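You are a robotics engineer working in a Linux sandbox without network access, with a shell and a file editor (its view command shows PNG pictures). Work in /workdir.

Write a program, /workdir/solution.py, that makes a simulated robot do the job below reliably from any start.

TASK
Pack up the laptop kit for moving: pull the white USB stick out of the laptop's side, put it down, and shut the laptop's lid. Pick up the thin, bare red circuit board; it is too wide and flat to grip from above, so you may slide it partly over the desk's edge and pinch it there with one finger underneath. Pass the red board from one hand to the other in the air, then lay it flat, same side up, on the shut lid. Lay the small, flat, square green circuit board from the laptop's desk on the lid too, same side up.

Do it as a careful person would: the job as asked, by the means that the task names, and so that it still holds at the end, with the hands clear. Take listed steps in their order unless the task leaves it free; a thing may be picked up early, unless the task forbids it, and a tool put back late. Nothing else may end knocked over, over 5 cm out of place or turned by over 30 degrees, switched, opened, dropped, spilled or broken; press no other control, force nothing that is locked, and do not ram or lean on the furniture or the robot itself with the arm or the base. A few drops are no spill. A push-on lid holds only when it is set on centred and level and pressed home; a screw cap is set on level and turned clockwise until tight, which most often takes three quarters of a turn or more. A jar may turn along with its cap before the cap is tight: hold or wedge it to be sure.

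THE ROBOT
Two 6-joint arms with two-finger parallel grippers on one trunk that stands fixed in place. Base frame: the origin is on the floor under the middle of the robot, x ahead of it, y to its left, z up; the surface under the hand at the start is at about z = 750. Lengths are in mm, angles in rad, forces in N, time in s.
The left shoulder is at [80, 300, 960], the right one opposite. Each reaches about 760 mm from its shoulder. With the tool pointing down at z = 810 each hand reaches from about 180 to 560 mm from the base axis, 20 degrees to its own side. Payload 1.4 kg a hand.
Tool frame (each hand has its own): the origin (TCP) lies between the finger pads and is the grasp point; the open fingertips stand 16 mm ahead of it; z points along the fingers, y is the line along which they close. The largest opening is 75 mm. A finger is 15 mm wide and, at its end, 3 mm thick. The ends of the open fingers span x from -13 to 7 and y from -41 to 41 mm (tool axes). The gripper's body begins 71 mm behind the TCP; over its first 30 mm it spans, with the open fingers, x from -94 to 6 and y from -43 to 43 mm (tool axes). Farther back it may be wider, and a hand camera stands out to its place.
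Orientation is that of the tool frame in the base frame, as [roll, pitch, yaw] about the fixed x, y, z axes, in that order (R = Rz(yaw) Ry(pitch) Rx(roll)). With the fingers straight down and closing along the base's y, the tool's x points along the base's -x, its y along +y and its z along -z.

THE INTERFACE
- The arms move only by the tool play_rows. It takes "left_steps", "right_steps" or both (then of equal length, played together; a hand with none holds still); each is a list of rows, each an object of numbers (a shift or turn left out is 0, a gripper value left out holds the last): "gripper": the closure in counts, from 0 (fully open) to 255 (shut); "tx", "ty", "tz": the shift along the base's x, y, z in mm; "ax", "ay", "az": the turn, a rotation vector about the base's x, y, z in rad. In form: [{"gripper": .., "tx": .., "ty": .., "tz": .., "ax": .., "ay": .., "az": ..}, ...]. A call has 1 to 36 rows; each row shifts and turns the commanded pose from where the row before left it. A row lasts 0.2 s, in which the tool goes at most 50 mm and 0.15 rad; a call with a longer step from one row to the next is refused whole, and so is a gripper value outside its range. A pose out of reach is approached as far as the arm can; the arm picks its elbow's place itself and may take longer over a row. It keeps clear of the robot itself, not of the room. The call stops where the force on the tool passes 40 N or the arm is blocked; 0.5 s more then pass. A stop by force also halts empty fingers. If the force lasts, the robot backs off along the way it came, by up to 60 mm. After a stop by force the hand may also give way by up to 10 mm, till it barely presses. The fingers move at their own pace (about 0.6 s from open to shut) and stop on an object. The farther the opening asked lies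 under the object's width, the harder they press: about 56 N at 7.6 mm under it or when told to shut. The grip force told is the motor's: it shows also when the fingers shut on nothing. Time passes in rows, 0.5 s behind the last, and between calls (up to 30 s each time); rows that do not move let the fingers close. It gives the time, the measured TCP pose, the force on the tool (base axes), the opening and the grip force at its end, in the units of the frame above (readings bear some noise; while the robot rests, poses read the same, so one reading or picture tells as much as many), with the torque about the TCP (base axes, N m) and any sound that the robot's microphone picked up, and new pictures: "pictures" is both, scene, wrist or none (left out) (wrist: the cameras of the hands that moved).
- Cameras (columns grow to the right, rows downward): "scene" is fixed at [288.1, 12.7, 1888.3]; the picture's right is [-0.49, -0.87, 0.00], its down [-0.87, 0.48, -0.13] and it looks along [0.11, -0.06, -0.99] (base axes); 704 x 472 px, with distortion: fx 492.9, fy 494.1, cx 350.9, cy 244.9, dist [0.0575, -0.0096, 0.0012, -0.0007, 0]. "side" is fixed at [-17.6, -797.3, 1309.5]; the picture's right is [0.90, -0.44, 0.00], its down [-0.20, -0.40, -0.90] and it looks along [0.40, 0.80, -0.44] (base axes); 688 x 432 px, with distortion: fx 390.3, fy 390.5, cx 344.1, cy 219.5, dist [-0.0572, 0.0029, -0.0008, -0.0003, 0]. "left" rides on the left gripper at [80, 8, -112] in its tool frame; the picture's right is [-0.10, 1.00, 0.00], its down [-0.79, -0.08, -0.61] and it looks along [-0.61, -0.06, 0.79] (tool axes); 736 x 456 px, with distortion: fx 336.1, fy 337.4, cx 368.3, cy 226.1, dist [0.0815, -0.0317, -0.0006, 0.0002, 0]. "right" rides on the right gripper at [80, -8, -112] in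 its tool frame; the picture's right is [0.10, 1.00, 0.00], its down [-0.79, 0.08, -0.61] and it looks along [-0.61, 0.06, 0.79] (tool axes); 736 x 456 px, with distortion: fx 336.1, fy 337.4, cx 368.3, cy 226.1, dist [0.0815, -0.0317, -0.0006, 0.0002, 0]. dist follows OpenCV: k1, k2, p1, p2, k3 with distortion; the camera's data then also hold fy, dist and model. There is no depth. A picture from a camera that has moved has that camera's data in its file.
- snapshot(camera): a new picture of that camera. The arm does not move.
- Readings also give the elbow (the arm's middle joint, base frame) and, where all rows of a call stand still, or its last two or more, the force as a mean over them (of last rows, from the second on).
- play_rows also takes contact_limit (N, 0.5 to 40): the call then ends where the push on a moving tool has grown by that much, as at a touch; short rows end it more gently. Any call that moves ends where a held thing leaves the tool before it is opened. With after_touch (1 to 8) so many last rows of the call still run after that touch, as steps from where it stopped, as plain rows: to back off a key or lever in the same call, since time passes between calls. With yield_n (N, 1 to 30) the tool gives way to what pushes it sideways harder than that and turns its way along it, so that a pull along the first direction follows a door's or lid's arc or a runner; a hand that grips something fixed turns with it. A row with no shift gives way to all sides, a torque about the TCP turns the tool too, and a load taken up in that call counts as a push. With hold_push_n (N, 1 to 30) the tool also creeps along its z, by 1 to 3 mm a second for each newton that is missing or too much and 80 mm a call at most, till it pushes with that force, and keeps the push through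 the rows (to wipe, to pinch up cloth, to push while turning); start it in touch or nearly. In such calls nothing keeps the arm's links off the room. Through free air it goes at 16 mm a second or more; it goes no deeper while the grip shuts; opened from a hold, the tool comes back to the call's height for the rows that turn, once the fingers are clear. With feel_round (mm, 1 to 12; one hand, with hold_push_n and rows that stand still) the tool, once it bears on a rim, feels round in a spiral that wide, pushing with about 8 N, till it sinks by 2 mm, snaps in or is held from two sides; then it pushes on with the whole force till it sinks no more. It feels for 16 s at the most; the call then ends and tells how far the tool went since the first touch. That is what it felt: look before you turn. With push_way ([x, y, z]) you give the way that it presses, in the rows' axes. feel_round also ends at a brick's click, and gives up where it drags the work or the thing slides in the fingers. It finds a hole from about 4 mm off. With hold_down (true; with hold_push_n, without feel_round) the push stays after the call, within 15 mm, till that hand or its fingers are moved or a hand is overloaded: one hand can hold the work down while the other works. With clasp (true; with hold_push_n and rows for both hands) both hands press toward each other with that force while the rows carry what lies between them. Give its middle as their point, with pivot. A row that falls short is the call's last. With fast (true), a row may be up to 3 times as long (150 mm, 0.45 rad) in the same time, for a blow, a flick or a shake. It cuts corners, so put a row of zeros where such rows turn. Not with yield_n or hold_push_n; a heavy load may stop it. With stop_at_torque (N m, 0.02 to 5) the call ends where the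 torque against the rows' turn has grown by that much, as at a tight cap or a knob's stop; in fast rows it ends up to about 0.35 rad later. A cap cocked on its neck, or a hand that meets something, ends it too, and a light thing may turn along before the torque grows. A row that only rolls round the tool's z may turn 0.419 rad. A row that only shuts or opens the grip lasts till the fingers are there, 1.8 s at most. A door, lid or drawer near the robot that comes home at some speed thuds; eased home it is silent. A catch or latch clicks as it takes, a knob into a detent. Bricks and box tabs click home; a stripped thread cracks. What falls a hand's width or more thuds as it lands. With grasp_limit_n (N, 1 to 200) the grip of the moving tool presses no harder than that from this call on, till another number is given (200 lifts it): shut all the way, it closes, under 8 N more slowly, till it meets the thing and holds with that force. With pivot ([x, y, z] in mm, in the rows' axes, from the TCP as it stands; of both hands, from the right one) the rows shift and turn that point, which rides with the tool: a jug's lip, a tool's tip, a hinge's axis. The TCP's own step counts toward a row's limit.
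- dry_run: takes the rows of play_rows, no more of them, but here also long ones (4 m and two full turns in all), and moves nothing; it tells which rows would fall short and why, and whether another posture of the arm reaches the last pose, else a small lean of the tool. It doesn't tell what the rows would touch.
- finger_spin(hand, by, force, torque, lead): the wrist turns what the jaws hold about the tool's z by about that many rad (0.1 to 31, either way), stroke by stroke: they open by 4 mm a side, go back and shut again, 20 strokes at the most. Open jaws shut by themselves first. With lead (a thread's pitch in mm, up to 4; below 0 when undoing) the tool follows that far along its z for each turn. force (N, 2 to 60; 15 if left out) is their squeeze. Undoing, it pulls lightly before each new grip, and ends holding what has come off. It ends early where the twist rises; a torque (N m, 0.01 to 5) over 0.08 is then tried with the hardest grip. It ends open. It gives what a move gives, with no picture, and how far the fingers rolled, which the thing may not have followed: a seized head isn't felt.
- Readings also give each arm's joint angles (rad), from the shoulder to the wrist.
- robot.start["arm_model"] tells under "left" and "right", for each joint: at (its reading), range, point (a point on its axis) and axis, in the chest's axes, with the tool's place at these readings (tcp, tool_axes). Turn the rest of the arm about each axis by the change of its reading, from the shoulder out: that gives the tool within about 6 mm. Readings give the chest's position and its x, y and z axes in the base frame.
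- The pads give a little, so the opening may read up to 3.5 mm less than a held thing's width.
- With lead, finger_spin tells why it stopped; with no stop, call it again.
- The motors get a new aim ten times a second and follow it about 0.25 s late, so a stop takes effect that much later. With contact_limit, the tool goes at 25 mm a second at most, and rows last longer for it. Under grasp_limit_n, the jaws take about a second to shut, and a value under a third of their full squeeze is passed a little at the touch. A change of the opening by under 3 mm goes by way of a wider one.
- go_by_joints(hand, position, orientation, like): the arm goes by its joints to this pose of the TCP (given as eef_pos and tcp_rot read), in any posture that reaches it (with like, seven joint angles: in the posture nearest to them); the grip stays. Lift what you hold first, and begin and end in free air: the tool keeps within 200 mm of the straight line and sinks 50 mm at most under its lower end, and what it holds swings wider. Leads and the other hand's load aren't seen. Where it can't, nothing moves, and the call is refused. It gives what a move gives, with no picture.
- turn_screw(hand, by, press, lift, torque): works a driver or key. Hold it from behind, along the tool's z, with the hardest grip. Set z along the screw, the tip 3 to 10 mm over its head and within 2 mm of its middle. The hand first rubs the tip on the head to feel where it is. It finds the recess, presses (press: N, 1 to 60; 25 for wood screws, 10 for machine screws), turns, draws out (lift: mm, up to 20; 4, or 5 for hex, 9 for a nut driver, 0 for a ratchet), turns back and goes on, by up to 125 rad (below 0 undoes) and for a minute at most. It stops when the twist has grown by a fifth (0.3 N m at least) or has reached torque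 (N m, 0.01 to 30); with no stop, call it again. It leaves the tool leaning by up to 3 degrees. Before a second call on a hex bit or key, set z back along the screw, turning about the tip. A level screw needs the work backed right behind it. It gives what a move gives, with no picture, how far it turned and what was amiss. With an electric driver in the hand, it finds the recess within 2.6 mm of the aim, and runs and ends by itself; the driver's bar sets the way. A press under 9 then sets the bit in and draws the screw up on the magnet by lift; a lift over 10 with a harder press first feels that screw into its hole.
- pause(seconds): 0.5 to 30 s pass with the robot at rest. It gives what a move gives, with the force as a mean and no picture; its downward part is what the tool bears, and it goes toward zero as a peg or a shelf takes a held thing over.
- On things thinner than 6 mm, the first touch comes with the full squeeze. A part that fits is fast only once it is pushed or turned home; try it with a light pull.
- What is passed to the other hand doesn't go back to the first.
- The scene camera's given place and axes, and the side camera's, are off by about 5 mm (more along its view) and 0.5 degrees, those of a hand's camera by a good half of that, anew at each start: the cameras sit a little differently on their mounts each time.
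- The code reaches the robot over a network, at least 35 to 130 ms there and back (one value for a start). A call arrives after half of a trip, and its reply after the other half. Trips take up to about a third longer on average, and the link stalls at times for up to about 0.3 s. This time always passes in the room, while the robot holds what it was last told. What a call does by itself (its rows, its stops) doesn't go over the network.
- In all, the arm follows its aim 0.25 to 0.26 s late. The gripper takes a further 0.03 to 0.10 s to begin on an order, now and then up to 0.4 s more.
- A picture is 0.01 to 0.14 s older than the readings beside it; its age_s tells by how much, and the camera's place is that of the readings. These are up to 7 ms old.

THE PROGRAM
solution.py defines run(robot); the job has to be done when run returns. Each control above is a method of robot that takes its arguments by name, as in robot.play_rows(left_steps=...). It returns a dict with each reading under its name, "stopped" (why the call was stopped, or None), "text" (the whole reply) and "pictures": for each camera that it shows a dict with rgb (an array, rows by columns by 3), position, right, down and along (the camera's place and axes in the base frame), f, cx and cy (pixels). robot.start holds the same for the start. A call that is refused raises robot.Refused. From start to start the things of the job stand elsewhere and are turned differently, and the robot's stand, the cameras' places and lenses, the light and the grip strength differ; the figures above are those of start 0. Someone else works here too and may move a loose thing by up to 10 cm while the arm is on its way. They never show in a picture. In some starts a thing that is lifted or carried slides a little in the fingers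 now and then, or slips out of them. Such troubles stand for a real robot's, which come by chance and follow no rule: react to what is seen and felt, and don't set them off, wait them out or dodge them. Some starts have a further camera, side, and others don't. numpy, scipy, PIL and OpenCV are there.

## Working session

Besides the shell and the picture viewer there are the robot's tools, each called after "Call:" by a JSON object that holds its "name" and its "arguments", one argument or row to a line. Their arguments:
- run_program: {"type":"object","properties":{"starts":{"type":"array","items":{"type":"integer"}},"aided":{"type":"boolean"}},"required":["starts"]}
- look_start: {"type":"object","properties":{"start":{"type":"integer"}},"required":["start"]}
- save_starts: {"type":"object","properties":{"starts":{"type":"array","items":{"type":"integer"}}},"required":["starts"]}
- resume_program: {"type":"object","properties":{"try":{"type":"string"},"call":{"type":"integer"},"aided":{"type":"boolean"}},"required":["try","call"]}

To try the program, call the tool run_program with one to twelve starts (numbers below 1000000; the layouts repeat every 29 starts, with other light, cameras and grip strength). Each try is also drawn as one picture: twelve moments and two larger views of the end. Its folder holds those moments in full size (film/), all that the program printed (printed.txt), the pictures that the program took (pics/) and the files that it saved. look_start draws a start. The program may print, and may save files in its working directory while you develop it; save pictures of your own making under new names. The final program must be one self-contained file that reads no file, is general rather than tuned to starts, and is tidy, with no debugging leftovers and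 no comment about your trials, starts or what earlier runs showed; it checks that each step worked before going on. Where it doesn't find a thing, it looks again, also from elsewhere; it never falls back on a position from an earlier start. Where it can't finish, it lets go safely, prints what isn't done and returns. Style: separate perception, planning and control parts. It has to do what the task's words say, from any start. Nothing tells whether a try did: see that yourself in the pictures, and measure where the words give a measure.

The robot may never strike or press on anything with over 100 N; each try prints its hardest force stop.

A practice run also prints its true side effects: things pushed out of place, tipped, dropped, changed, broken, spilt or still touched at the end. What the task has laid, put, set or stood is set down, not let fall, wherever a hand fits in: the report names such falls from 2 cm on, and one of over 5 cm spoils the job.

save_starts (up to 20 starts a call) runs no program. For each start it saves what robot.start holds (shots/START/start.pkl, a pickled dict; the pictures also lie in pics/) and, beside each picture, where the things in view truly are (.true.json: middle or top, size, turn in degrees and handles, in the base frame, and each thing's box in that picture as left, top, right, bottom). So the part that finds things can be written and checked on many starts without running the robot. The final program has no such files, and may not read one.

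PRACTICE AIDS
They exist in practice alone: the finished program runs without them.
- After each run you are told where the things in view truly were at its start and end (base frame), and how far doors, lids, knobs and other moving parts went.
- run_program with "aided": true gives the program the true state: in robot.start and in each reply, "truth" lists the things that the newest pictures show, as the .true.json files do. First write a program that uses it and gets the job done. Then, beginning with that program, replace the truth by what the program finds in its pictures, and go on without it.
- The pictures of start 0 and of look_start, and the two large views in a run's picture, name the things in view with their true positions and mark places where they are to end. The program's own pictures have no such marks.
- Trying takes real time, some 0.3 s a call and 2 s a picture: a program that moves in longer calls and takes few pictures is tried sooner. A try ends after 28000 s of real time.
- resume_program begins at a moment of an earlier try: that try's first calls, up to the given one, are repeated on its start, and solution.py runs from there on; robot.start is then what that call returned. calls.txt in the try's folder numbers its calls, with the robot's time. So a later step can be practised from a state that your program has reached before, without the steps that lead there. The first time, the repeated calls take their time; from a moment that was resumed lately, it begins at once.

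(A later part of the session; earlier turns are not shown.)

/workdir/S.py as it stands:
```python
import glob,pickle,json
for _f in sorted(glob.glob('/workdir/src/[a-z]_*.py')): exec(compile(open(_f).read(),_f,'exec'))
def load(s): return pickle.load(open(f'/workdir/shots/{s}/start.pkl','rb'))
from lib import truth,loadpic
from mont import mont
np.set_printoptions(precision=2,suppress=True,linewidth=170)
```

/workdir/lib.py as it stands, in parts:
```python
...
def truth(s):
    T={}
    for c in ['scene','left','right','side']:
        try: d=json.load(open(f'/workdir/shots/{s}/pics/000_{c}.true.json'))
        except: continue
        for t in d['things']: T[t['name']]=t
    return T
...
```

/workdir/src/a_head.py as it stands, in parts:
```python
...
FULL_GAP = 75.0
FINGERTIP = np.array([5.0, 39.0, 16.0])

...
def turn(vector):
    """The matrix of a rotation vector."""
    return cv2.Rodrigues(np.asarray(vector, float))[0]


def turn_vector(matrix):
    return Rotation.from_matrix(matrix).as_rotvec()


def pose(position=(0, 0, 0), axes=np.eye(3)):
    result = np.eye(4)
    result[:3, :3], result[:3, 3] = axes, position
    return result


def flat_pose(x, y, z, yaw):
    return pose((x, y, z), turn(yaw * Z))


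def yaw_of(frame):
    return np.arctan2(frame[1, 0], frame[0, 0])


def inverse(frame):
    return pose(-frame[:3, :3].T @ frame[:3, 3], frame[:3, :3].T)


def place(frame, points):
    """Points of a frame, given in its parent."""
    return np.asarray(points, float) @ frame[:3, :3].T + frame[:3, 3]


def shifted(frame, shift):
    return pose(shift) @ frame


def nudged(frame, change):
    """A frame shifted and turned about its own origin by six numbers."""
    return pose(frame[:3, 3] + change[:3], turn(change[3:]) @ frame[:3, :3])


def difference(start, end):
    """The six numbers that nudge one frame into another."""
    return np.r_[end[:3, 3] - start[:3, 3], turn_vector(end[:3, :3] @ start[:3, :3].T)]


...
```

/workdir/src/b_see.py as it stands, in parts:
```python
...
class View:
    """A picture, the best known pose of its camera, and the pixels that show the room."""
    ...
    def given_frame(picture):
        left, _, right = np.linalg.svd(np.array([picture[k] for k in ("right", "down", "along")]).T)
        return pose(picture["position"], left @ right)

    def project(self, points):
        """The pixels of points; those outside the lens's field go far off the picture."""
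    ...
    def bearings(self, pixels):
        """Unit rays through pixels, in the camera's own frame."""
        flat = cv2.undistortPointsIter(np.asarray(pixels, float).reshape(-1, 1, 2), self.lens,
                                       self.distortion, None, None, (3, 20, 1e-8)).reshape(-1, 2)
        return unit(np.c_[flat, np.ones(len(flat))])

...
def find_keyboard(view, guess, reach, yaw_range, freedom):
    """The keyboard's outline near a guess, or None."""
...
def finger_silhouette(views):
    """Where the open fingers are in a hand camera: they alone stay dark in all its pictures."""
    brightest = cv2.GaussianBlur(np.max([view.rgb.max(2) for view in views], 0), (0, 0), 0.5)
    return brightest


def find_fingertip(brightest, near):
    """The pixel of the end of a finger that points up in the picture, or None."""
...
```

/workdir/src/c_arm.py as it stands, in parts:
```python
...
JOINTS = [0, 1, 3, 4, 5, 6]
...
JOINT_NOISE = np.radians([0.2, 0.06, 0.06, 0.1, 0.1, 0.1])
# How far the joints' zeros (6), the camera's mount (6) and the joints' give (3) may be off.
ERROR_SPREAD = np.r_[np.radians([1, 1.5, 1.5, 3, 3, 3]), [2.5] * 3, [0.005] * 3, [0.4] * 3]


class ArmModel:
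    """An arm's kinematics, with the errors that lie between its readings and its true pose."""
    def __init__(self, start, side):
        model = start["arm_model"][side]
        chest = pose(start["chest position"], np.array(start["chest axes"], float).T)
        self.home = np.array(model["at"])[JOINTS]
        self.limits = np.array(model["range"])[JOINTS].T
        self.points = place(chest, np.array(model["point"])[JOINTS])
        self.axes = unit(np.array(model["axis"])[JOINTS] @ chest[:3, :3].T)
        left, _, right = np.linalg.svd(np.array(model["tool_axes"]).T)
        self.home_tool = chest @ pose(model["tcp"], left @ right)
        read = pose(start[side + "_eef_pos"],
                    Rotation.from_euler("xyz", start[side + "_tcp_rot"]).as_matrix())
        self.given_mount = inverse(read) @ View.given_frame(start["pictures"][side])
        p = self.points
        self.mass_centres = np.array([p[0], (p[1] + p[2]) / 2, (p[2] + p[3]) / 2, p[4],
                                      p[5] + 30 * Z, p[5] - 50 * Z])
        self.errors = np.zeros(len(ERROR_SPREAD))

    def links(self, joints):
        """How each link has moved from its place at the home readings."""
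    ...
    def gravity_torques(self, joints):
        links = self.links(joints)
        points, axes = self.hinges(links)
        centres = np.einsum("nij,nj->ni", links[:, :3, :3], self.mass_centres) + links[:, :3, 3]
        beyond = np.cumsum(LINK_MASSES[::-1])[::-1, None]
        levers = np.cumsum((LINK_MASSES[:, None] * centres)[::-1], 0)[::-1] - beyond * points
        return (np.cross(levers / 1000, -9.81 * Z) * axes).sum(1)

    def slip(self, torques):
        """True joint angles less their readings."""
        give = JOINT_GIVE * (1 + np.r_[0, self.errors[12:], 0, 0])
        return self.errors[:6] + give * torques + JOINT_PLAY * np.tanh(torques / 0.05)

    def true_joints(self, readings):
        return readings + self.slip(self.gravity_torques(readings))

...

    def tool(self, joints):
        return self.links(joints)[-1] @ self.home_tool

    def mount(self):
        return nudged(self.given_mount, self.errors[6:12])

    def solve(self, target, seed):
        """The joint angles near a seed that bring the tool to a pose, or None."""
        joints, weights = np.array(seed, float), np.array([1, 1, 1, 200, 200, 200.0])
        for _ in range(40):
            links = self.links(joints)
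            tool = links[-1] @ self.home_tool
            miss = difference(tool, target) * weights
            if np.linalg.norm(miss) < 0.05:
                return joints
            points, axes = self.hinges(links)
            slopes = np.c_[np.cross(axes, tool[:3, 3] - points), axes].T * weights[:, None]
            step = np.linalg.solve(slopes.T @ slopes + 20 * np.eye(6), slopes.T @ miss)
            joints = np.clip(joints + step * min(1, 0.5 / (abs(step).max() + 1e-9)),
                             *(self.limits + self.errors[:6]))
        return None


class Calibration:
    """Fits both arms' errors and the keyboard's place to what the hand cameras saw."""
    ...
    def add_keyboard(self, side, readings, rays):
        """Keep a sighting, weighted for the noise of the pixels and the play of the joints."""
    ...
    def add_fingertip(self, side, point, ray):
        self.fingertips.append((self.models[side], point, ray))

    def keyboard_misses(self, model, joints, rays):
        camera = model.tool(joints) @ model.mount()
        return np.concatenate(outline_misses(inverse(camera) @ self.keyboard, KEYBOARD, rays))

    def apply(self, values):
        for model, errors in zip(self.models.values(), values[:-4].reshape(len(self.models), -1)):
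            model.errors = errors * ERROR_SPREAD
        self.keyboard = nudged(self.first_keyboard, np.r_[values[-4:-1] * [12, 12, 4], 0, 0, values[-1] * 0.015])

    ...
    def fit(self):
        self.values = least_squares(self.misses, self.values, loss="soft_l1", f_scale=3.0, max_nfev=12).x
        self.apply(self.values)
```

View /workdir/start0/pics/000_side.png

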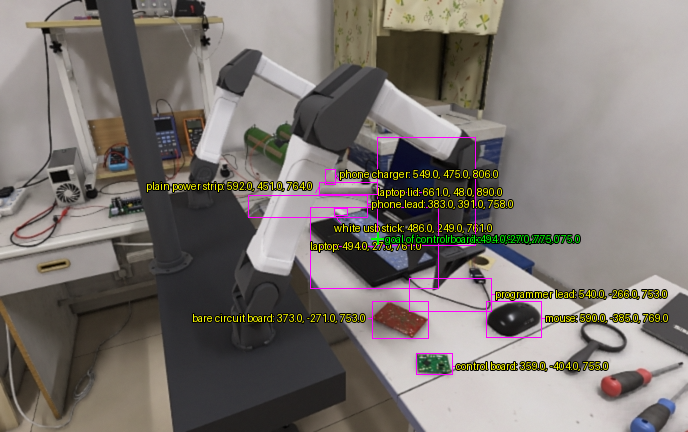

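View /workdir/start0/pics/000_scene.png

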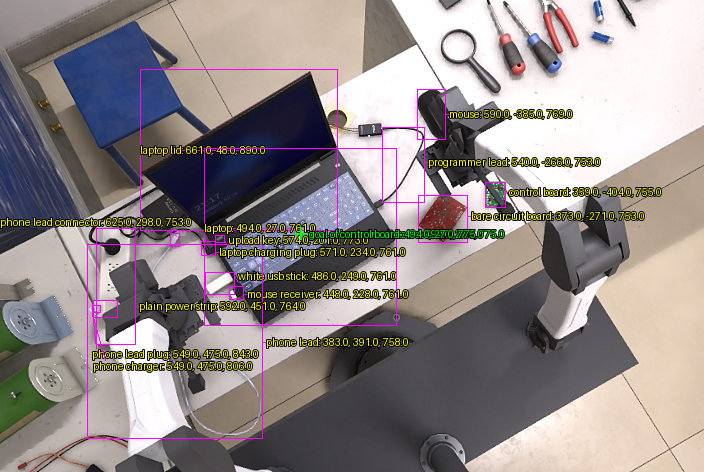

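```bash
cd /workdir && cat lib.py mont.py && cat t10.py t11.py && python3 -c "
from S import *
import json
print(json.dumps(truth(0))[:4000])
st=load(0);print(st['arm_model']['right'])"
```

```text
import numpy as np,cv2,pickle,json
from scipy.spatial.transform import Rotation as Rot
def load(s): return pickle.load(open(f'/workdir/shots/{s}/start.pkl','rb'))
def truth(s):
    T={}
    for c in ['scene','left','right','side']:
        try: d=json.load(open(f'/workdir/shots/{s}/pics/000_{c}.true.json'))
        except: continue
        for t in d['things']: T[t['name']]=t
    return T
def loadpic(path):
    p=json.load(open(path.replace('.png','.json')))
    for k in ['position','right','down','along','dist']: p[k]=np.array(p[k],float)
    p['rgb']=cv2.imread(path)[:,:,::-1].copy()
    return p
def camR(p): return np.array([p['right'],p['down'],p['along']],float)
def proj(p,X):
    X=np.asarray(X,float); c=(X-p['position'])@camR(p).T
    x=c[...,0]/c[...,2]; y=c[...,1]/c[...,2]
    k1,k2,p1,p2,k3=p['dist']; r2=np.minimum(x*x+y*y,2.5)
    g=1+k1*r2+k2*r2*r2+k3*r2**3
    xd=x*g+2*p1*x*y+p2*(r2+2*x*x); yd=y*g+p1*(r2+2*y*y)+2*p2*x*y
    return np.stack([p['f']*xd+p['cx'],p['fy']*yd+p['cy']],-1)
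def ray(p,uv):
    uv=np.asarray(uv,float).reshape(-1,1,2)
    K=np.array([[p['f'],0,p['cx']],[0,p['fy'],p['cy']],[0,0,1]])
    n=cv2.undistortPointsIter(uv,K,np.array(p['dist'],float),None,None,(3,30,1e-9)).reshape(-1,2)
    d=np.c_[n,np.ones(len(n))]@camR(p)
    return d/np.linalg.norm(d,axis=1,keepdims=True)
def onz(p,uv,z):
    d=ray(p,uv); return p['position']+d*((z-p['position'][2])/d[:,2])[:,None]
def tri(obs):
    A=np.zeros((3,3));b=np.zeros(3)
    for p,uv in obs:
        d=ray(p,uv)[0];M=np.eye(3)-np.outer(d,d);A+=M;b+=M@p['position']
    return np.linalg.solve(A,b)
def top(p,z,x0,x1,y0,y1,res=1.0,grid=50):
    xs=np.arange(x1,x0,-res); ys=np.arange(y1,y0,-res)
    X=np.stack(list(np.meshgrid(xs,ys,indexing='ij'))+[np.full((len(xs),len(ys)),z)],-1)
    uv=proj(p,X).astype(np.float32)
    im=cv2.remap(p['rgb'][:,:,::-1],uv[...,0],uv[...,1],cv2.INTER_CUBIC)
    if grid:
        ov=im.copy()
        for x in range(int(np.ceil(x0/grid))*grid,int(x1),grid):
            r=int((x1-x)/res); cv2.line(ov,(0,r),(im.shape[1],r),(0,255,255),1); cv2.putText(im,str(x),(0,r),0,0.4,(0,0,255),1);cv2.putText(ov,str(x),(0,r),0,0.4,(0,0,255),1)
        for y in range(int(np.ceil(y0/grid))*grid,int(y1),grid):
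            c=int((y1-y)/res); cv2.line(ov,(c,0),(c,im.shape[0]),(0,255,255),1); cv2.putText(im,str(y),(c,10),0,0.4,(0,0,255),1);cv2.putText(ov,str(y),(c,10),0,0.4,(0,0,255),1)
        im=cv2.addWeighted(im,0.7,ov,0.3,0)
    return im
import cv2,sys,numpy as np
def mont(files,out,cols=3,scale=1.0,labels=None):
    ims=[cv2.imread(f) if isinstance(f,str) else f for f in files]
    h=max(i.shape[0] for i in ims); w=max(i.shape[1] for i in ims)
    rows=(len(ims)+cols-1)//cols
    M=np.zeros((rows*h,cols*w,3),np.uint8)
    for k,i in enumerate(ims):
        i=i.copy()
        lab=labels[k] if labels else (files[k][-28:] if isinstance(files[k],str) else str(k))
        cv2.putText(i,lab,(5,18),0,0.6,(0,255,255),2)
        M[k//cols*h:k//cols*h+i.shape[0],k%cols*w:k%cols*w+i.shape[1]]=i
    if scale!=1: M=cv2.resize(M,None,fx=scale,fy=scale,interpolation=cv2.INTER_AREA)
    cv2.imwrite(out,M)
if __name__=='__main__':
    mont(sys.argv[4:],sys.argv[1],int(sys.argv[2]),float(sys.argv[3]))
from S import *
D=pickle.load(open('calfit.pkl','rb'))
print(load(8)['arm_model']['right']['point'])
for (s,side),E in D.items():
    if (s,side) not in [(2,'right'),(8,'left'),(8,'right'),(17,'left')]: continue
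    st,log=pickle.load(open(f'runs/004_start{s}/cal.pkl','rb'));m=ArmModel(st,side)
    V=[View(r['pictures'][side]) for sd,_,_,r in log if sd==side];b=finger_silhouette(V);V[0].frame=m.mount();FT=np.array([5.8,39,15.2])
    tips=[(FT*[1,sg,1],V[0].bearings(find_fingertip(b,V[0].project(FT*[1,sg,1])))[0]) for sg in (-1,1)]
    G=[m.gravity_torques(e[0]) for e in E];Q=[m.solve(pose(e[5],e[6]),e[0])-e[0] for e in E]
    CAM=[View(dict(e[1],rgb=np.zeros((2,2,3)))) for e in E]
    for mode in (0,1,2):
        sig=np.r_[ERROR_SPREAD,[.5,.1,.1,.1,.2,.1],[15]*3];sig[3]*=2
        def cam(x,i):
            q=E[i][0]+m.slip(G[i])+x[15:21]*Q[i]
            if mode==0: return shifted(m.tool(q),x[21:24])@m.mount()
            L=m.links(q if mode==1 else E[i][0]);T=L[-1]@m.home_tool;P,A=m.hinges(L);J=np.c_[np.cross(A,T[:3,3]-P),A].T
            return m.tool(q+np.linalg.solve(J,np.r_[x[21:24],0,0,0]))@m.mount()
        def f(z):
            x=z*sig;m.errors=x[:15];o=[z]
            for i,e in enumerate(E):
                if e[0][2]<.8: continue
                CAM[i].frame=cam(x,i);o.append((CAM[i].project(e[3][::6])-e[4][::6]).ravel()/2)
            for p,r in tips:o.append((unit(place(inverse(m.mount()),p))-r)/.0015)
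            return np.concatenate(o)
        r=least_squares(f,np.zeros(len(sig)),max_nfev=8);x=r.x*sig;m.errors=x[:15]
        print(s,side,mode,'cost %.0f'%r.cost,'off',np.degrees(x[:6]),'give',x[12:15],'geo',np.round(x[21:]).astype(int))
        for i,e in enumerate(E):
            if e[0][2]<1.1: print('     ',e[0],difference(cam(x,i),View.given_frame(e[2]))*[1,1,1,57,57,57], np.degrees(m.solve(View.given_frame(e[2])@inverse(m.mount()),e[0])-e[0]))
from S import *
D=pickle.load(open('calfit.pkl','rb'))
st,log=pickle.load(open(f'runs/004_start8/cal.pkl','rb'));side='right';m=ArmModel(st,side);E=D[8,side]
m.errors[:]=np.r_[np.radians([0.32,-0.44,-0.68,-6.21,-0.26,2.66]),1.5,-.5,-5,0,0,0,0,.4,.4]
kb=flat_pose(501.5,77+12.3,772,np.radians(3.48));L=[]
for sd,pc,Rc,r in log:
    q=np.array(r[side+'_joint angles'])[JOINTS]
    if sd!=side or q[2]>1.25: continue
    print(q,r['text'].split('\n')[9:14]);v=View(r['pictures'][side],shifted(m.tool(m.true_joints(q)),[-25,-6,1])@m.mount());im=v.rgb[:,:,::-1].astype(np.uint8).copy()
    C=place(kb,corners(KEYBOARD))
    for a,b in zip(C,np.roll(C,1,0)):
        for p in v.project(np.linspace(a,b,60)): cv2.circle(im,tuple(int(x) for x in p),1,(0,255,255),-1)
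    L.append(im)
mont(L,'v/a.png',2)
{"white usb stick": {"name": "white usb stick", "centre": [486.0, 249.0, 761.0], "size": [24.0, 9.0, 62.0], "yaw": 3.0, "tilt": 90, "foot_top_z": [756.0, 765.0], "box": [334, 208, 347, 215]}, "laptop lid": {"name": "laptop lid", "centre": [661.0, 48.0, 890.0], "handles": [[700.0, 50.0, 1002.0]], "moves": "turns", "axis": [-0.06, 1.0, 0.0], "pivot": [617.0, 45.0, 775.0], "now": 109.0, "shut_open": [0.0, 109.0], "box": [377, 137, 475, 245]}, "bare circuit board": {"name": "bare circuit board", "centre": [373.0, -271.0, 753.0], "size": [100.0, 70.0, 6.0], "yaw": -64.0, "tilt": 0, "foot_top_z": [750.0, 756.0], "box": [372, 301, 428, 338]}, "laptop": {"name": "laptop", "centre": [494.0, 27.0, 761.0], "size": [256.0, 22.0, 382.0], "yaw": 3.0, "tilt": 90, "foot_top_z": [750.0, 772.0], "box": [310, 207, 438, 288]}, "control board": {"name": "control board", "centre": [359.0, -404.0, 755.0], "size": [60.0, 44.0, 10.0], "yaw": 150.0, "tilt": 0, "foot_top_z": [750.0, 760.0], "box": [416, 353, 452, 374]}, "mouse receiver": {"name": "mouse receiver", "centre": [448.0, 228.0, 761.0], "size": [22.0, 8.0, 24.0], "yaw": 3.0, "tilt": 90, "foot_top_z": [757.0, 765.0]}, "phone lead": {"name": "phone lead", "centre": [383.0, 391.0, 758.0], "corners": [[550.0, 475.0, 862.0], [187.0, 403.0, 715.0], [189.0, 311.0, 715.0], [619.0, 307.0, 753.0]], "top_z": 878.0, "box": [248, 195, 367, 217]}, "programmer lead": {"name": "programmer lead", "centre": [540.0, -266.0, 753.0], "corners": [[471.0, -166.0, 761.0], [473.0, -187.0, 757.0], [569.0, -330.0, 752.0], [624.0, -251.0, 756.0]], "top_z": 761.0, "box": [409, 278, 491, 311]}, "laptop charging plug": {"name": "laptop charging plug", "centre": [571.0, 234.0, 761.0], "size": [34.0, 11.0, 22.0], "yaw": 3.0, "tilt":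 90, "foot_top_z": [755.0, 766.0]}, "upload key": {"name": "upload key", "centre": [574.0, 201.0, 773.0], "handles": [[574.0, 201.0, 774.0]], "moves": "slides", "axis": [0.0, 0.0, -1.0], "now": -0.0, "shut_open": [0.0, 1.0]}, "phone lead plug": {"name": "phone lead plug", "centre": [549.0, 475.0, 843.0], "size": [14.0, 7.0, 18.0], "yaw": -28.0, "tilt": 0, "foot_top_z": [834.0, 852.0]}, "mouse": {"name": "mouse", "centre": [590.0, -385.0, 769.0], "size": [120.0, 70.0, 39.0], "yaw": 0.0, "tilt": 0, "foot_top_z": [750.0, 789.0], "box": [486, 301, 541, 337]}, "phone charger": {"name": "phone charger", "centre": [549.0, 475.0, 806.0], "size": [34.0, 24.0, 55.0], "yaw": -28.0, "tilt": 0, "foot_top_z": [778.0, 833.0], "box": [325, 169, 335, 184]}, "phone lead connector": {"name": "phone lead connector", "centre": [625.0, 298.0, 753.0], "size": [22.0, 11.0, 6.0], "yaw": -59.0, "tilt": 0, "foot_top_z": [750.0, 756.0]}, "mouse wheel": {"name": "mouse wheel", "centre": [621.0, -385.0, 773.0], "moves": "turns", "axis": [0.0, 1.0, 0.0], "pivot": [621.0, -385.0, 773.0], "now": 0.0, "shut_open": [0.0, 360.0]}, "plain power strip": {"name": "plain power strip", "centre": [592.0, 451.0, 764.0], "size": [255.0, 62.0, 28.0], "yaw": -28.0, "tilt": 0, "foot_top_z": [750.0, 778.0], "box": [319, 182, 377, 194]}}
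{'at': [-0.00436, 0.46688, 0.0, 1.62979, 1.04475, 1.57272, -0.00489], 'range': [[-2.58309, 3.01942], [-1.53589, 2.05949], [0.0, 0.0], [0.03491, 3.05433], [-1.53589, 1.53589], [0.03491, 3.10669], [-2.05949, 2.05949]], 'point': [[60.0, -300.0, -40.9], [80.0, -300.1, 0.0], [80.0, -300.1, 0.0], [198.8, -300.6, 235.8], [440.8, -301.6, 164.7], [480.3, -301.8, 90.7], [440.8, -301.7, 55.4]], 'axis': [[0.0, 0.0, 1.0], [0.0044, 1.0, 0.0], [0.0, 0.0, 0.0], [0.0044, 1.0, 0.0], [0.0044, 1.0, 0.0], [-1.0, 0.0044, -0.0002], [0.0002, -0.0019, -1.0]], 'slides': [False, False, False, False, False, False, False], 'tcp': [396.9, -302.0, -75.7], 'tool_axes': [[-1.0, -0.0005, -0.0002], [-0.0005, 1.0, -0.0019], [0.0002, -0.0019, -1.0]]}
```

```bash
cd /workdir && cat > t12.py <<'EOF'
from S import *
for s in (0,2,8,17):
    st,log=pickle.load(open(f'runs/004_start{s}/cal.pkl','rb'))
    for side in ('left','right'):
        m=ArmModel(st,side);prev=None;rows=[]
        for sd,pc,Rc,r in log:
            if sd!=side: continue
            q=np.array(r[side+'_joint angles'])[JOINTS];c=m.solve(pose(pc,Rc),q)
            if prev is not None and c is not None: rows.append((np.degrees(c-q),np.sign(c-prev),m.gravity_torques(q),abs(c-prev)))
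            prev=q
        lag,d,g,mv=map(np.array,zip(*rows));out=[]
        for j in range(6):
            k=mv[:,j]>0.03
            A=np.c_[d[k,j],g[k,j]];x=np.linalg.solve(A.T@A+1e-3*np.eye(2),A.T@lag[k,j])
            out.append('%5.2f %5.2f (%.2f)'%(x[0],x[1],np.std(A@x-lag[k,j])))
        print(s,side[0],' | '.join(out))
print(g.mean(0),g.std(0))
print(np.c_[lag,d].round(2))
EOF
python3 t12.py
```

```text
0 l  0.07  0.00 (0.12) |  0.55 -0.01 (0.22) |  0.38 -0.00 (0.25) |  0.12  0.00 (0.20) |  0.25 -0.05 (0.18) |  0.26  0.44 (0.12)
0 r  0.10  0.00 (0.12) |  0.58  0.00 (0.19) |  0.51 -0.02 (0.23) |  0.17  0.07 (0.19) |  0.35 -0.20 (0.12) |  0.21 -0.03 (0.13)
2 l  0.10  0.00 (0.09) |  0.52  0.00 (0.22) |  0.47 -0.01 (0.20) |  0.25  0.04 (0.19) |  0.31 -0.56 (0.15) |  0.21  0.50 (0.14)
2 r  0.09  0.00 (0.13) |  0.64 -0.00 (0.22) |  0.43  0.00 (0.23) |  0.19 -0.11 (0.21) |  0.32 -0.51 (0.13) |  0.31 -0.84 (0.08)
8 l  0.11  0.00 (0.12) |  0.55  0.01 (0.21) |  0.45 -0.01 (0.21) |  0.25 -0.01 (0.20) |  0.28 -0.47 (0.14) |  0.19  0.75 (0.14)
8 r  0.08  0.00 (0.08) |  0.28  0.00 (0.58) |  0.24 -0.03 (0.43) |  0.21  0.25 (0.48) |  0.35 -0.56 (0.10) |  0.22  2.72 (0.14)
17 l  0.06  0.00 (0.08) |  0.49  0.00 (0.19) |  0.45 -0.01 (0.21) |  0.14  0.15 (0.22) |  0.20 -0.54 (0.13) |  0.19 -0.37 (0.14)
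17 r  0.06  0.00 (0.11) |  0.51 -0.00 (0.19) |  0.40 -0.02 (0.18) |  0.24  0.03 (0.23) |  0.33 -0.57 (0.13) |  0.22 -0.58 (0.10)
[ 0.    7.59  5.29  0.6   0.09 -0.  ] [0.   1.92 0.29 0.3  0.13 0.  ]
[[-0.11  0.36 -0.38 -0.01 -0.62 -0.12 -1.    1.   -1.    1.   -1.   -1.  ]
 [-0.02  0.34  0.31  0.13  0.41 -0.03  1.    1.    1.   -1.    1.   -1.  ]
 [ 0.01 -0.67  0.36 -0.31 -0.31  0.35 -1.   -1.    1.   -1.   -1.    1.  ]
 [ 0.24 -0.55 -0.47 -0.29  0.35 -0.11  1.   -1.   -1.   -1.    1.   -1.  ]
 [ 0.14  0.71 -0.79  0.45 -0.54  0.13  1.    1.   -1.    1.   -1.    1.  ]
 [ 0.16  0.91 -0.57  0.07 -0.65 -0.2   1.    1.   -1.   -1.   -1.   -1.  ]
 [-0.02 -0.5   0.15  0.04 -0.42  0.11 -1.   -1.    1.   -1.   -1.    1.  ]
 [-0.21 -0.06  0.47  0.38  0.23  0.43 -1.   -1.    1.    1.    1.    1.  ]
 [ 0.12  0.55 -0.36 -0.54  0.38  0.18  1.    1.   -1.   -1.    1.    1.  ]
 [-0.15 -0.34  0.25 -0.02 -0.11 -0.09 -1.   -1.    1.   -1.   -1.   -1.  ]
 [ 0.    0.42 -0.23 -0.08  0.43 -0.11  1.    1.   -1.    1.    1.   -1.  ]
 [-0.16 -0.29  0.14  0.35 -0.44 -0.09 -1.   -1.    1.    1.   -1.   -1.  ]
 [ 0.2   0.54 -0.59 -0.39  0.22  0.45  1.    1.   -1.   -1.    1.    1.  ]
 [ 0.1   0.41  0.35 -0.25  0.3  -0.22  1.    1.    1.   -1.    1.   -1.  ]
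 [ 0.02  0.6  -0.73  0.48  0.35 -0.25  1.    1.   -1.    1.    1.   -1.  ]
 [-0.14  0.54  0.35 -0.48 -0.22  0.35 -1.    1.    1.   -1.   -1.    1.  ]
 [ 0.21  0.52 -0.81  0.57 -0.19  0.37 -1.    1.   -1.    1.   -1.    1.  ]
 [-0.07 -0.65  0.3   0.01 -0.6  -0.12 -1.   -1.    1.   -1.   -1.   -1.  ]
 [ 0.06  0.3  -0.07 -0.21  0.36  0.4   1.    1.   -1.    1.    1.    1.  ]
 [-0.13 -0.84  0.25 -0.07 -0.52 -0.28  1.   -1.    1.   -1.   -1.   -1.  ]
 [-0.09 -0.62  0.28  0.43  0.28 -0.17 -1.   -1.    1.    1.    1.   -1.  ]
 [-0.07 -0.57  0.38 -0.24 -0.59 -0.12 -1.   -1.    1.   -1.   -1.   -1.  ]
 [-0.13  0.54 -0.66  0.29  0.21 -0.33  1.    1.   -1.    1.    1.   -1.  ]]
```

```bash
cd /workdir && python3 - <<'EOF'
import re
p='src/c_arm.py';s=open(p).read()
s=s.replace('''# How far the joints' zeros (6), the camera's mount (6) and the joints' give (3) may be off.
ERROR_SPREAD = np.r_[np.radians([1, 1.5, 1.5, 3, 3, 3]), [2.5] * 3, [0.005] * 3, [0.4] * 3]
''','''# How far the joints' zeros (6), the camera's mount (6), the joints' give (3) and the
# tool's place at the home readings (3) may be off.
ERROR_SPREAD = np.r_[np.radians([0.6, 0.7, 0.7, 4, 2.5, 2.5]), [3.0] * 3, [0.005] * 3,
                     [0.4] * 3, [2.5] * 3]
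''')
s=s.replace('''        self.errors = np.zeros(len(ERROR_SPREAD))

''','''        self.home_torques = self.gravity_torques(self.home)
        self.set_errors(np.zeros(len(ERROR_SPREAD)))

    def set_errors(self, errors):
        self.errors = errors
        at_home = self.read_pose(self.home + self.slip(self.home_torques))
        self.shift = self.home_tool[:3, 3] - at_home[:3, 3] + errors[15:]
        self.mount = nudged(self.given_mount, errors[6:12])

''')
s=s.replace("self.errors[12:], 0, 0]","self.errors[12:15], 0, 0]")
s=s.replace('''    def tool(self, joints):
        return self.links(joints)[-1] @ self.home_tool

    def mount(self):
        return nudged(self.given_mount, self.errors[6:12])
''','''    def read_pose(self, readings):
        """The tool's pose as the robot itself reckons it."""
        return self.links(readings)[-1] @ self.home_tool

    def tool(self, joints):
        return shifted(self.read_pose(joints), self.shift)
''')
s=s.replace('''        joints, weights = np.array(seed, float), np.array([1, 1, 1, 200, 200, 200.0])
''','''        joints, weights = np.array(seed, float), np.array([1, 1, 1, 200, 200, 200.0])
        target = shifted(target, -self.shift)
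''')
s=s.replace("model.mount()","model.mount").replace("model.errors = errors * ERROR_SPREAD","model.set_errors(errors * ERROR_SPREAD)")
open(p,'w').write(s)
p='src/a_head.py';s=open(p).read()
s=s.replace("np.array([5.0, 39.0, 16.0])","np.array([5.8, 39.0, 15.2])");open(p,'w').write(s)
EOF
cat > t8.py <<'EOF'
from S import *
import time,sys
D=pickle.load(open('calfit.pkl','rb'))
N=int(sys.argv[1])
for s in (0,2,8,17):
    st,log=pickle.load(open(f'runs/004_start{s}/cal.pkl','rb'));c=np.array(truth(s)['laptop']['centre'])
    models={k:ArmModel(st,k) for k in ('left','right')}
    o=find_keyboard(View(st['pictures']['scene']),flat_pose(470,0,772.5,0),(200,250),0.5,[20,20,1e-3,1e-3,1e-3,.1])
    cal=Calibration(models,o.frame);t0=time.time();tips={}
    hidden={}
    for side in models:
        V=[View(r['pictures'][side]) for sd,_,_,r in log if sd==side][:8]
        b=finger_silhouette(V);hidden[side]=cv2.dilate((b<70).astype(np.uint8),np.ones((9,9)))>0
        V[0].frame=models[side].mount
        for sg in (-1,1):
            t=find_fingertip(b,V[0].project(FINGERTIP*[1,sg,1]));tips[side,sg]=V[0].bearings(t)[0]
            cal.add_fingertip(side,FINGERTIP*[1,sg,1],tips[side,sg])
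    for side in models:
        n=0
        for sd,_,_,r in log:
            if sd!=side or n>=N: continue
            m=models[side];q=np.array(r[side+'_joint angles'])[JOINTS]
            if q[2]<1: continue
            v=View(r['pictures'][side],m.tool(m.true_joints(q))@m.mount,hidden[side])
            o=find_keyboard(v,cal.keyboard,(60,60) if n<1 else (20,20),0.2 if n<1 else 0.05,[20,20,20,.1,.1,.1] if n<1 else [8,8,8,.03,.03,.03])
            if o is None: print('none',end=' '); continue
            cal.add_keyboard(side,q,o.rays);n+=1
            if n<4: cal.fit()
    cal.fit()
    print(s,'kb',cal.keyboard[:3,3]-c,np.degrees(yaw_of(cal.keyboard)),time.time()-t0,'chi',np.array([np.sqrt(np.mean((w@cal.keyboard_misses(m,q+m.slip(t),r))**2)) for m,q,t,r,w in cal.sightings]))
    for side,m in models.items():
        d=np.array([difference(View.given_frame(e[2]),m.tool(m.true_joints(e[0]))@m.mount) for e in D[s,side]])*[1,1,1,57.3,57.3,57.3]
        print('  ',side,'off',np.degrees(m.errors[:6]),m.errors[6:9],np.degrees(m.errors[9:12]),m.errors[12:]);print('       med',np.median(d,0),'mad',1.48*np.median(abs(d-np.median(d,0)),0))
EOF
python3 t8.py 7
```

```text
0 kb [10.55 11.84 12.71] 3.2970532017271434 3.3393146991729736 chi [0.29 0.2  0.33 0.46 0.25 0.23 0.25 0.41 0.16 0.25 0.19 0.2  0.34 0.55]
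   left off [-0.05 -0.19  0.32 -1.95 -0.77  1.79] [-5.06  0.59  2.62] [-0.02  0.17 -0.  ] [ 0.04  0.03 -0.02  0.23  0.24 -1.04]
       med [ 2.89 -2.06  1.38  0.16 -0.08 -0.1 ] mad [1.   0.69 0.81 0.13 0.12 0.26]
   right off [ 0.09 -1.07  0.19 -0.35  0.87 -0.82] [-2.81  3.32  1.74] [-0.03  0.23 -0.12] [-0.21  0.05 -0.03 -0.27 -0.51  0.56]
       med [ 2.64 -1.51  1.72  0.13 -0.07 -0.09] mad [0.58 1.39 0.71 0.2  0.13 0.09]
none 2 kb [11.59 12.29 12.47] 3.5878620275925655 3.6210436820983887 chi [0.28 0.27 0.3  0.22 0.27 0.45 0.4  0.19 0.49 0.58 0.47 0.49 0.44 0.27]
   left off [-0.11 -0.67  0.11 -1.19  0.9  -0.01] [-0.55  1.68  3.2 ] [ 0.41 -0.32  0.12] [-0.23  0.11  0.11 -0.88  0.45 -0.19]
       med [ 2.52 -1.5   1.77 -0.07 -0.12  0.24] mad [1.32 1.01 1.1  0.3  0.14 0.24]
   right off [-0.34 -1.07  0.05  2.47  0.05 -1.67] [ 4.41 -0.12  0.42] [ 0.06  0.17 -0.19] [-0.13 -0.01 -0.06  0.7  -0.02 -0.19]
       med [ 4.18 -0.82  0.98  0.09 -0.05  0.15] mad [1.02 2.02 1.08 0.36 0.23 0.11]
none 8 kb [ 9.92  9.49 13.12] 3.431887321018152 3.836315393447876 chi [5.13 0.63 0.31 0.6  0.61 0.51 1.28 0.18 0.23 0.24 0.21 0.4  0.22 0.18]
   left off [ 0.23  0.06  0.35  0.17  1.95 -1.13] [ 2.09  2.29 -4.93] [0.24 0.09 0.13] [-0.39  0.23  0.16 -0.06  3.59 -1.68]
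       med [ 3.26  3.12  2.03 -0.47  0.24 -0.75] mad [3.3  1.71 1.64 0.6  0.92 0.35]
   right off [ 0.17 -0.81 -0.16 -6.18  0.06  2.32] [ 1.94 -0.42 -4.52] [-0.03  0.13 -0.09] [-0.24 -0.01  0.01  0.04 -3.39  1.02]
       med [ 2.36 -3.3   2.09  0.03 -0.05  0.1 ] mad [0.95 1.23 0.9  0.19 0.18 0.22]
17 kb [11.88 12.56 11.39] 3.2970875057621356 4.286290407180786 chi [0.3  0.38 0.58 0.31 0.17 9.93 0.52 0.22 0.25 6.58 0.37 0.98 0.23 0.76]
   left off [-0.22 -0.74  0.06 -3.61  1.13  0.32] [ 3.11  0.99 -2.1 ] [-0.33 -0.52  0.23] [-0.51  0.28  0.15 -1.27  1.15  0.37]
       med [ 1.91 -1.66  0.49 -0.07 -0.46 -0.2 ] mad [0.99 1.02 1.65 0.2  0.41 0.3 ]
   right off [-0.71 -0.88  0.36 -2.24 -1.15  0.35] [-2.12 -0.81 -5.58] [ 0.13 -0.31 -0.23] [ 0.36  0.09  0.16  1.09 -0.78 -0.32]
       med [ 4.67 -2.11  1.44  0.18  0.18 -0.07] mad [1.36 0.45 0.47 0.26 0.25 0.12]
```

```bash
cd /workdir && cat > src/d_plan.py <<'EOF'


# ======================================================================
# Planning: clearances and routes
# ======================================================================

SIDE_SIGN = {"left": 1, "right": -1}
STRAIGHTEST_ELBOW = 0.95


class Box:
    def __init__(self, low, high, frame=np.eye(4)):
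        low, high = np.array(low, float), np.array(high, float)
        self.to_box, self.half = inverse(frame @ pose((low + high) / 2)), (high - low) / 2

    def distance(self, points):
        out = abs(place(self.to_box, points)) - self.half
        return np.linalg.norm(np.maximum(out, 0), axis=-1) + np.minimum(out.max(-1), 0)


CROSSBAR = Box((-110, -420, 785), (170, 420, 850))
POST = Box((-70, -55, 850), (75, 55, 1900))


def ball_row(start, end, radius, spacing=20):
    """Balls (x, y, z, radius) along a line."""
    start, end = np.array(start, float), np.array(end, float)
    points = np.linspace(start, end, int(np.linalg.norm(end - start) / spacing) + 2)
    return np.c_[points, np.full(len(points), radius)]


def finger_balls(gap):
    """Both wedge-shaped fingers, in the tool's frame."""
    rows = []
    for sign in (-1, 1):
        for z, reach, thick in ((13, -8, 3), (2, -18, 7), (-12, -33, 11), (-26, -50, 15),
                                (-40, -68, 19), (-54, -88, 24), (-64, -90, 24)):
            for y in (gap / 2 + 1.5, gap / 2 + thick - 1.5):
                rows.append(ball_row((5.5, sign * y, z), (reach, sign * y, z), 1.5))
    return np.vstack(rows)


def palm_balls(side):
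    """The gripper's body and its camera, in the tool's frame."""
    lens = (80, 8 * SIDE_SIGN[side], -112)
    return np.vstack([ball_row((-8, y, -85), (-80, y, -85), 15) for y in (-29, 0, 29)]
                     + [ball_row((-44, 0, -110), (-44, 0, -175), 32), ball_row((0, 0, -120), lens, 12),
                        ball_row(lens, np.add(lens, (10, 0, -12)), 19)])


def moved_balls(frame, balls):
    return np.c_[place(frame, balls[:, :3]), balls[:, 3]]


class Body:
    """An arm with its hand and what that holds, as balls."""

    def __init__(self, model, side):
        self.model, self.palm, p = model, palm_balls(side), model.points
        self.link_balls = {1: ball_row((p[1] + p[2]) / 2, p[2], 42, 40), 2: ball_row(p[2], p[3], 38, 40),
                           3: np.vstack([ball_row(p[3], p[4], 34), ball_row(p[4], p[4] + 45 * X, 30)])}
        self.load = np.zeros((0, 4))
        self.set_gap(FULL_GAP)

    def set_gap(self, gap):
        self.fingers = finger_balls(gap)

    def balls(self, joints, fingers=True):
        links = self.model.links(joints)
        hand = np.vstack([self.palm, self.fingers, self.load]) if fingers else self.palm
        parts = [moved_balls(links[k], balls) for k, balls in self.link_balls.items()]
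        parts.append(moved_balls(links[-1] @ self.model.home_tool, hand))
        return np.vstack(parts) + np.r_[self.model.shift, 0]


def clearance(balls, boxes, others=None):
    """The least distance from some balls to boxes and to other balls."""
    least = min([(box.distance(balls[:, :3]) - balls[:, 3]).min() for box in boxes], default=np.inf)
    if others is not None:
        least = min(least, (cdist(balls[:, :3], others[:, :3]) - balls[:, 3:] - others[:, 3]).min())
    return least


def joint_room(model, joints):
    """How far a posture is from the joints' ends and from a stretched elbow."""
    readings = joints - model.errors[:6]
    return min((readings - model.limits[0]).min(), (model.limits[1] - readings).min(),
               readings[2] - STRAIGHTEST_ELBOW)


def posture_for(model, target):
    """The joint angles for a pose of the tool, or None."""
    toward = target[:3, 3] - 170 * target[:3, 2] - 44 * target[:3, 0] - model.points[0]
    seed = np.r_[np.arctan2(toward[1], toward[0]), model.home[1:]]
    for _ in range(2):
        tool = model.tool(seed)
        seed[5] += turn_vector(target[:3, :3] @ tool[:3, :3].T) @ tool[:3, 2]
        seed = np.clip(seed, *model.limits)
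    return model.solve(target, seed)


def joint_line(start, end, step=0.05):
    return np.linspace(start, end, int(abs(end - start).max() / step) + 2)[1:]


def straight_line(model, joints, targets, step=8.0):
    """Postures that take the tool through poses along straight lines, or None."""
    path, here = [], model.tool(joints)
    for target in targets:
        change = difference(here, target)
        count = int(max(np.linalg.norm(change[:3]), 150 * np.linalg.norm(change[3:])) / step) + 1
        for k in range(1, count + 1):
            joints = model.solve(nudged(here, change * k / count), joints)
            if joints is None:
                return None
            path.append(joints)
        here = target
    return path


def find_route(body, start, goal, boxes, others, margin=25.0):
    """Postures from one to another that keep clear of everything, or None."""
    model = body.model

    def room(joints):
        return clearance(body.balls(joints), boxes, others)

    ends = [(joints, model.tool(joints)[:3, 3], min(room(joints), margin) - 2) for joints in (start, goal)]

    def free(path):
        for joints in path[::-1]:
            here = model.tool(joints)[:3, 3]
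            if room(joints) < min([margin] + [least + 0.12 * np.linalg.norm(here - there)
                                              for _, there, least in ends]):
                return False
        return True

    def raised(joints):
        for shift in (0 * Z, 50 * Z, 110 * Z, 130 * Z - 50 * X, 190 * Z):
            path = straight_line(model, joints, [shifted(model.tool(joints), shift)], 15.0)
            if path is not None and free(path):
                yield path

    ups, downs = list(raised(start)), list(raised(goal))
    pairs = sorted(itertools.product(ups, downs), key=lambda pair: len(pair[0]) + len(pair[1]))
    for up, down in pairs:
        across = list(joint_line(up[-1], down[-1]))
        if free(across):
            return up + across + down[::-1] + [goal]
    random = np.random.default_rng(0)
    for attempt in range(150 if pairs else 0):
        up, down = pairs[attempt % len(pairs)]
        via = (up[-1] + down[-1]) / 2 + [0, -0.3, 0, 0, 0, 0] + random.normal(0, 0.15 + 0.003 * attempt, 6)
        if joint_room(model, via) > 0.05 and room(via) > margin:
            across = list(joint_line(up[-1], via)) + list(joint_line(via, down[-1]))
            if free(across):
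                return up + across + down[::-1] + [goal]
    return None
EOF
sed -i 's/^from scipy.spatial.transform import Rotation/from scipy.spatial.distance import cdist\nfrom scipy.spatial.transform import Rotation/' src/a_head.py
cat > t13.py <<'EOF'
from S import *
import time
st=load(0)
def laptop_boxes(K,angle):
    hinge=K@pose((116,-1,3),turn(Y*angle))
    return [Box((-136,-203,-23),(122,180,0),K),Box((-243,-191,-3),(5,191,9),hinge)]
# draw balls on side picture
v=View(st['pictures']['side']);im=cv2.resize(v.rgb[:,:,::-1].astype(np.uint8),None,fx=2,fy=2)
for side in ('left','right'):
    m=ArmModel(st,side);b=Body(m,side);B=b.balls(m.home);print(len(B))
    for p in B:
        u=v.project(p[:3]);d=place(inverse(v.frame),p[:3])[2];cv2.circle(im,tuple((2*u).astype(int)),int(2*p[3]*390/d),(0,255,255),1)
t=time.time()
for i in range(100): clearance(b.balls(m.home),[CROSSBAR,POST]*3,B)
print((time.time()-t)*10,'ms')
for x in (-110,170):
  for z in (785,850):
    for p in v.project(np.linspace([x,-420,z],[x,420,z],50)): cv2.circle(im,tuple((2*p).astype(int)),1,(0,0,255),-1)
for x in (-70,75):
  for y in (-55,55):
    for p in v.project(np.linspace([x,y,850],[x,y,1400],50)): cv2.circle(im,tuple((2*p).astype(int)),1,(0,0,255),-1)
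cv2.imwrite('v/a.png',im[:,200:1150])
EOF
python3 t13.py
```

```text
167
167
0.35420656204223633 ms
```

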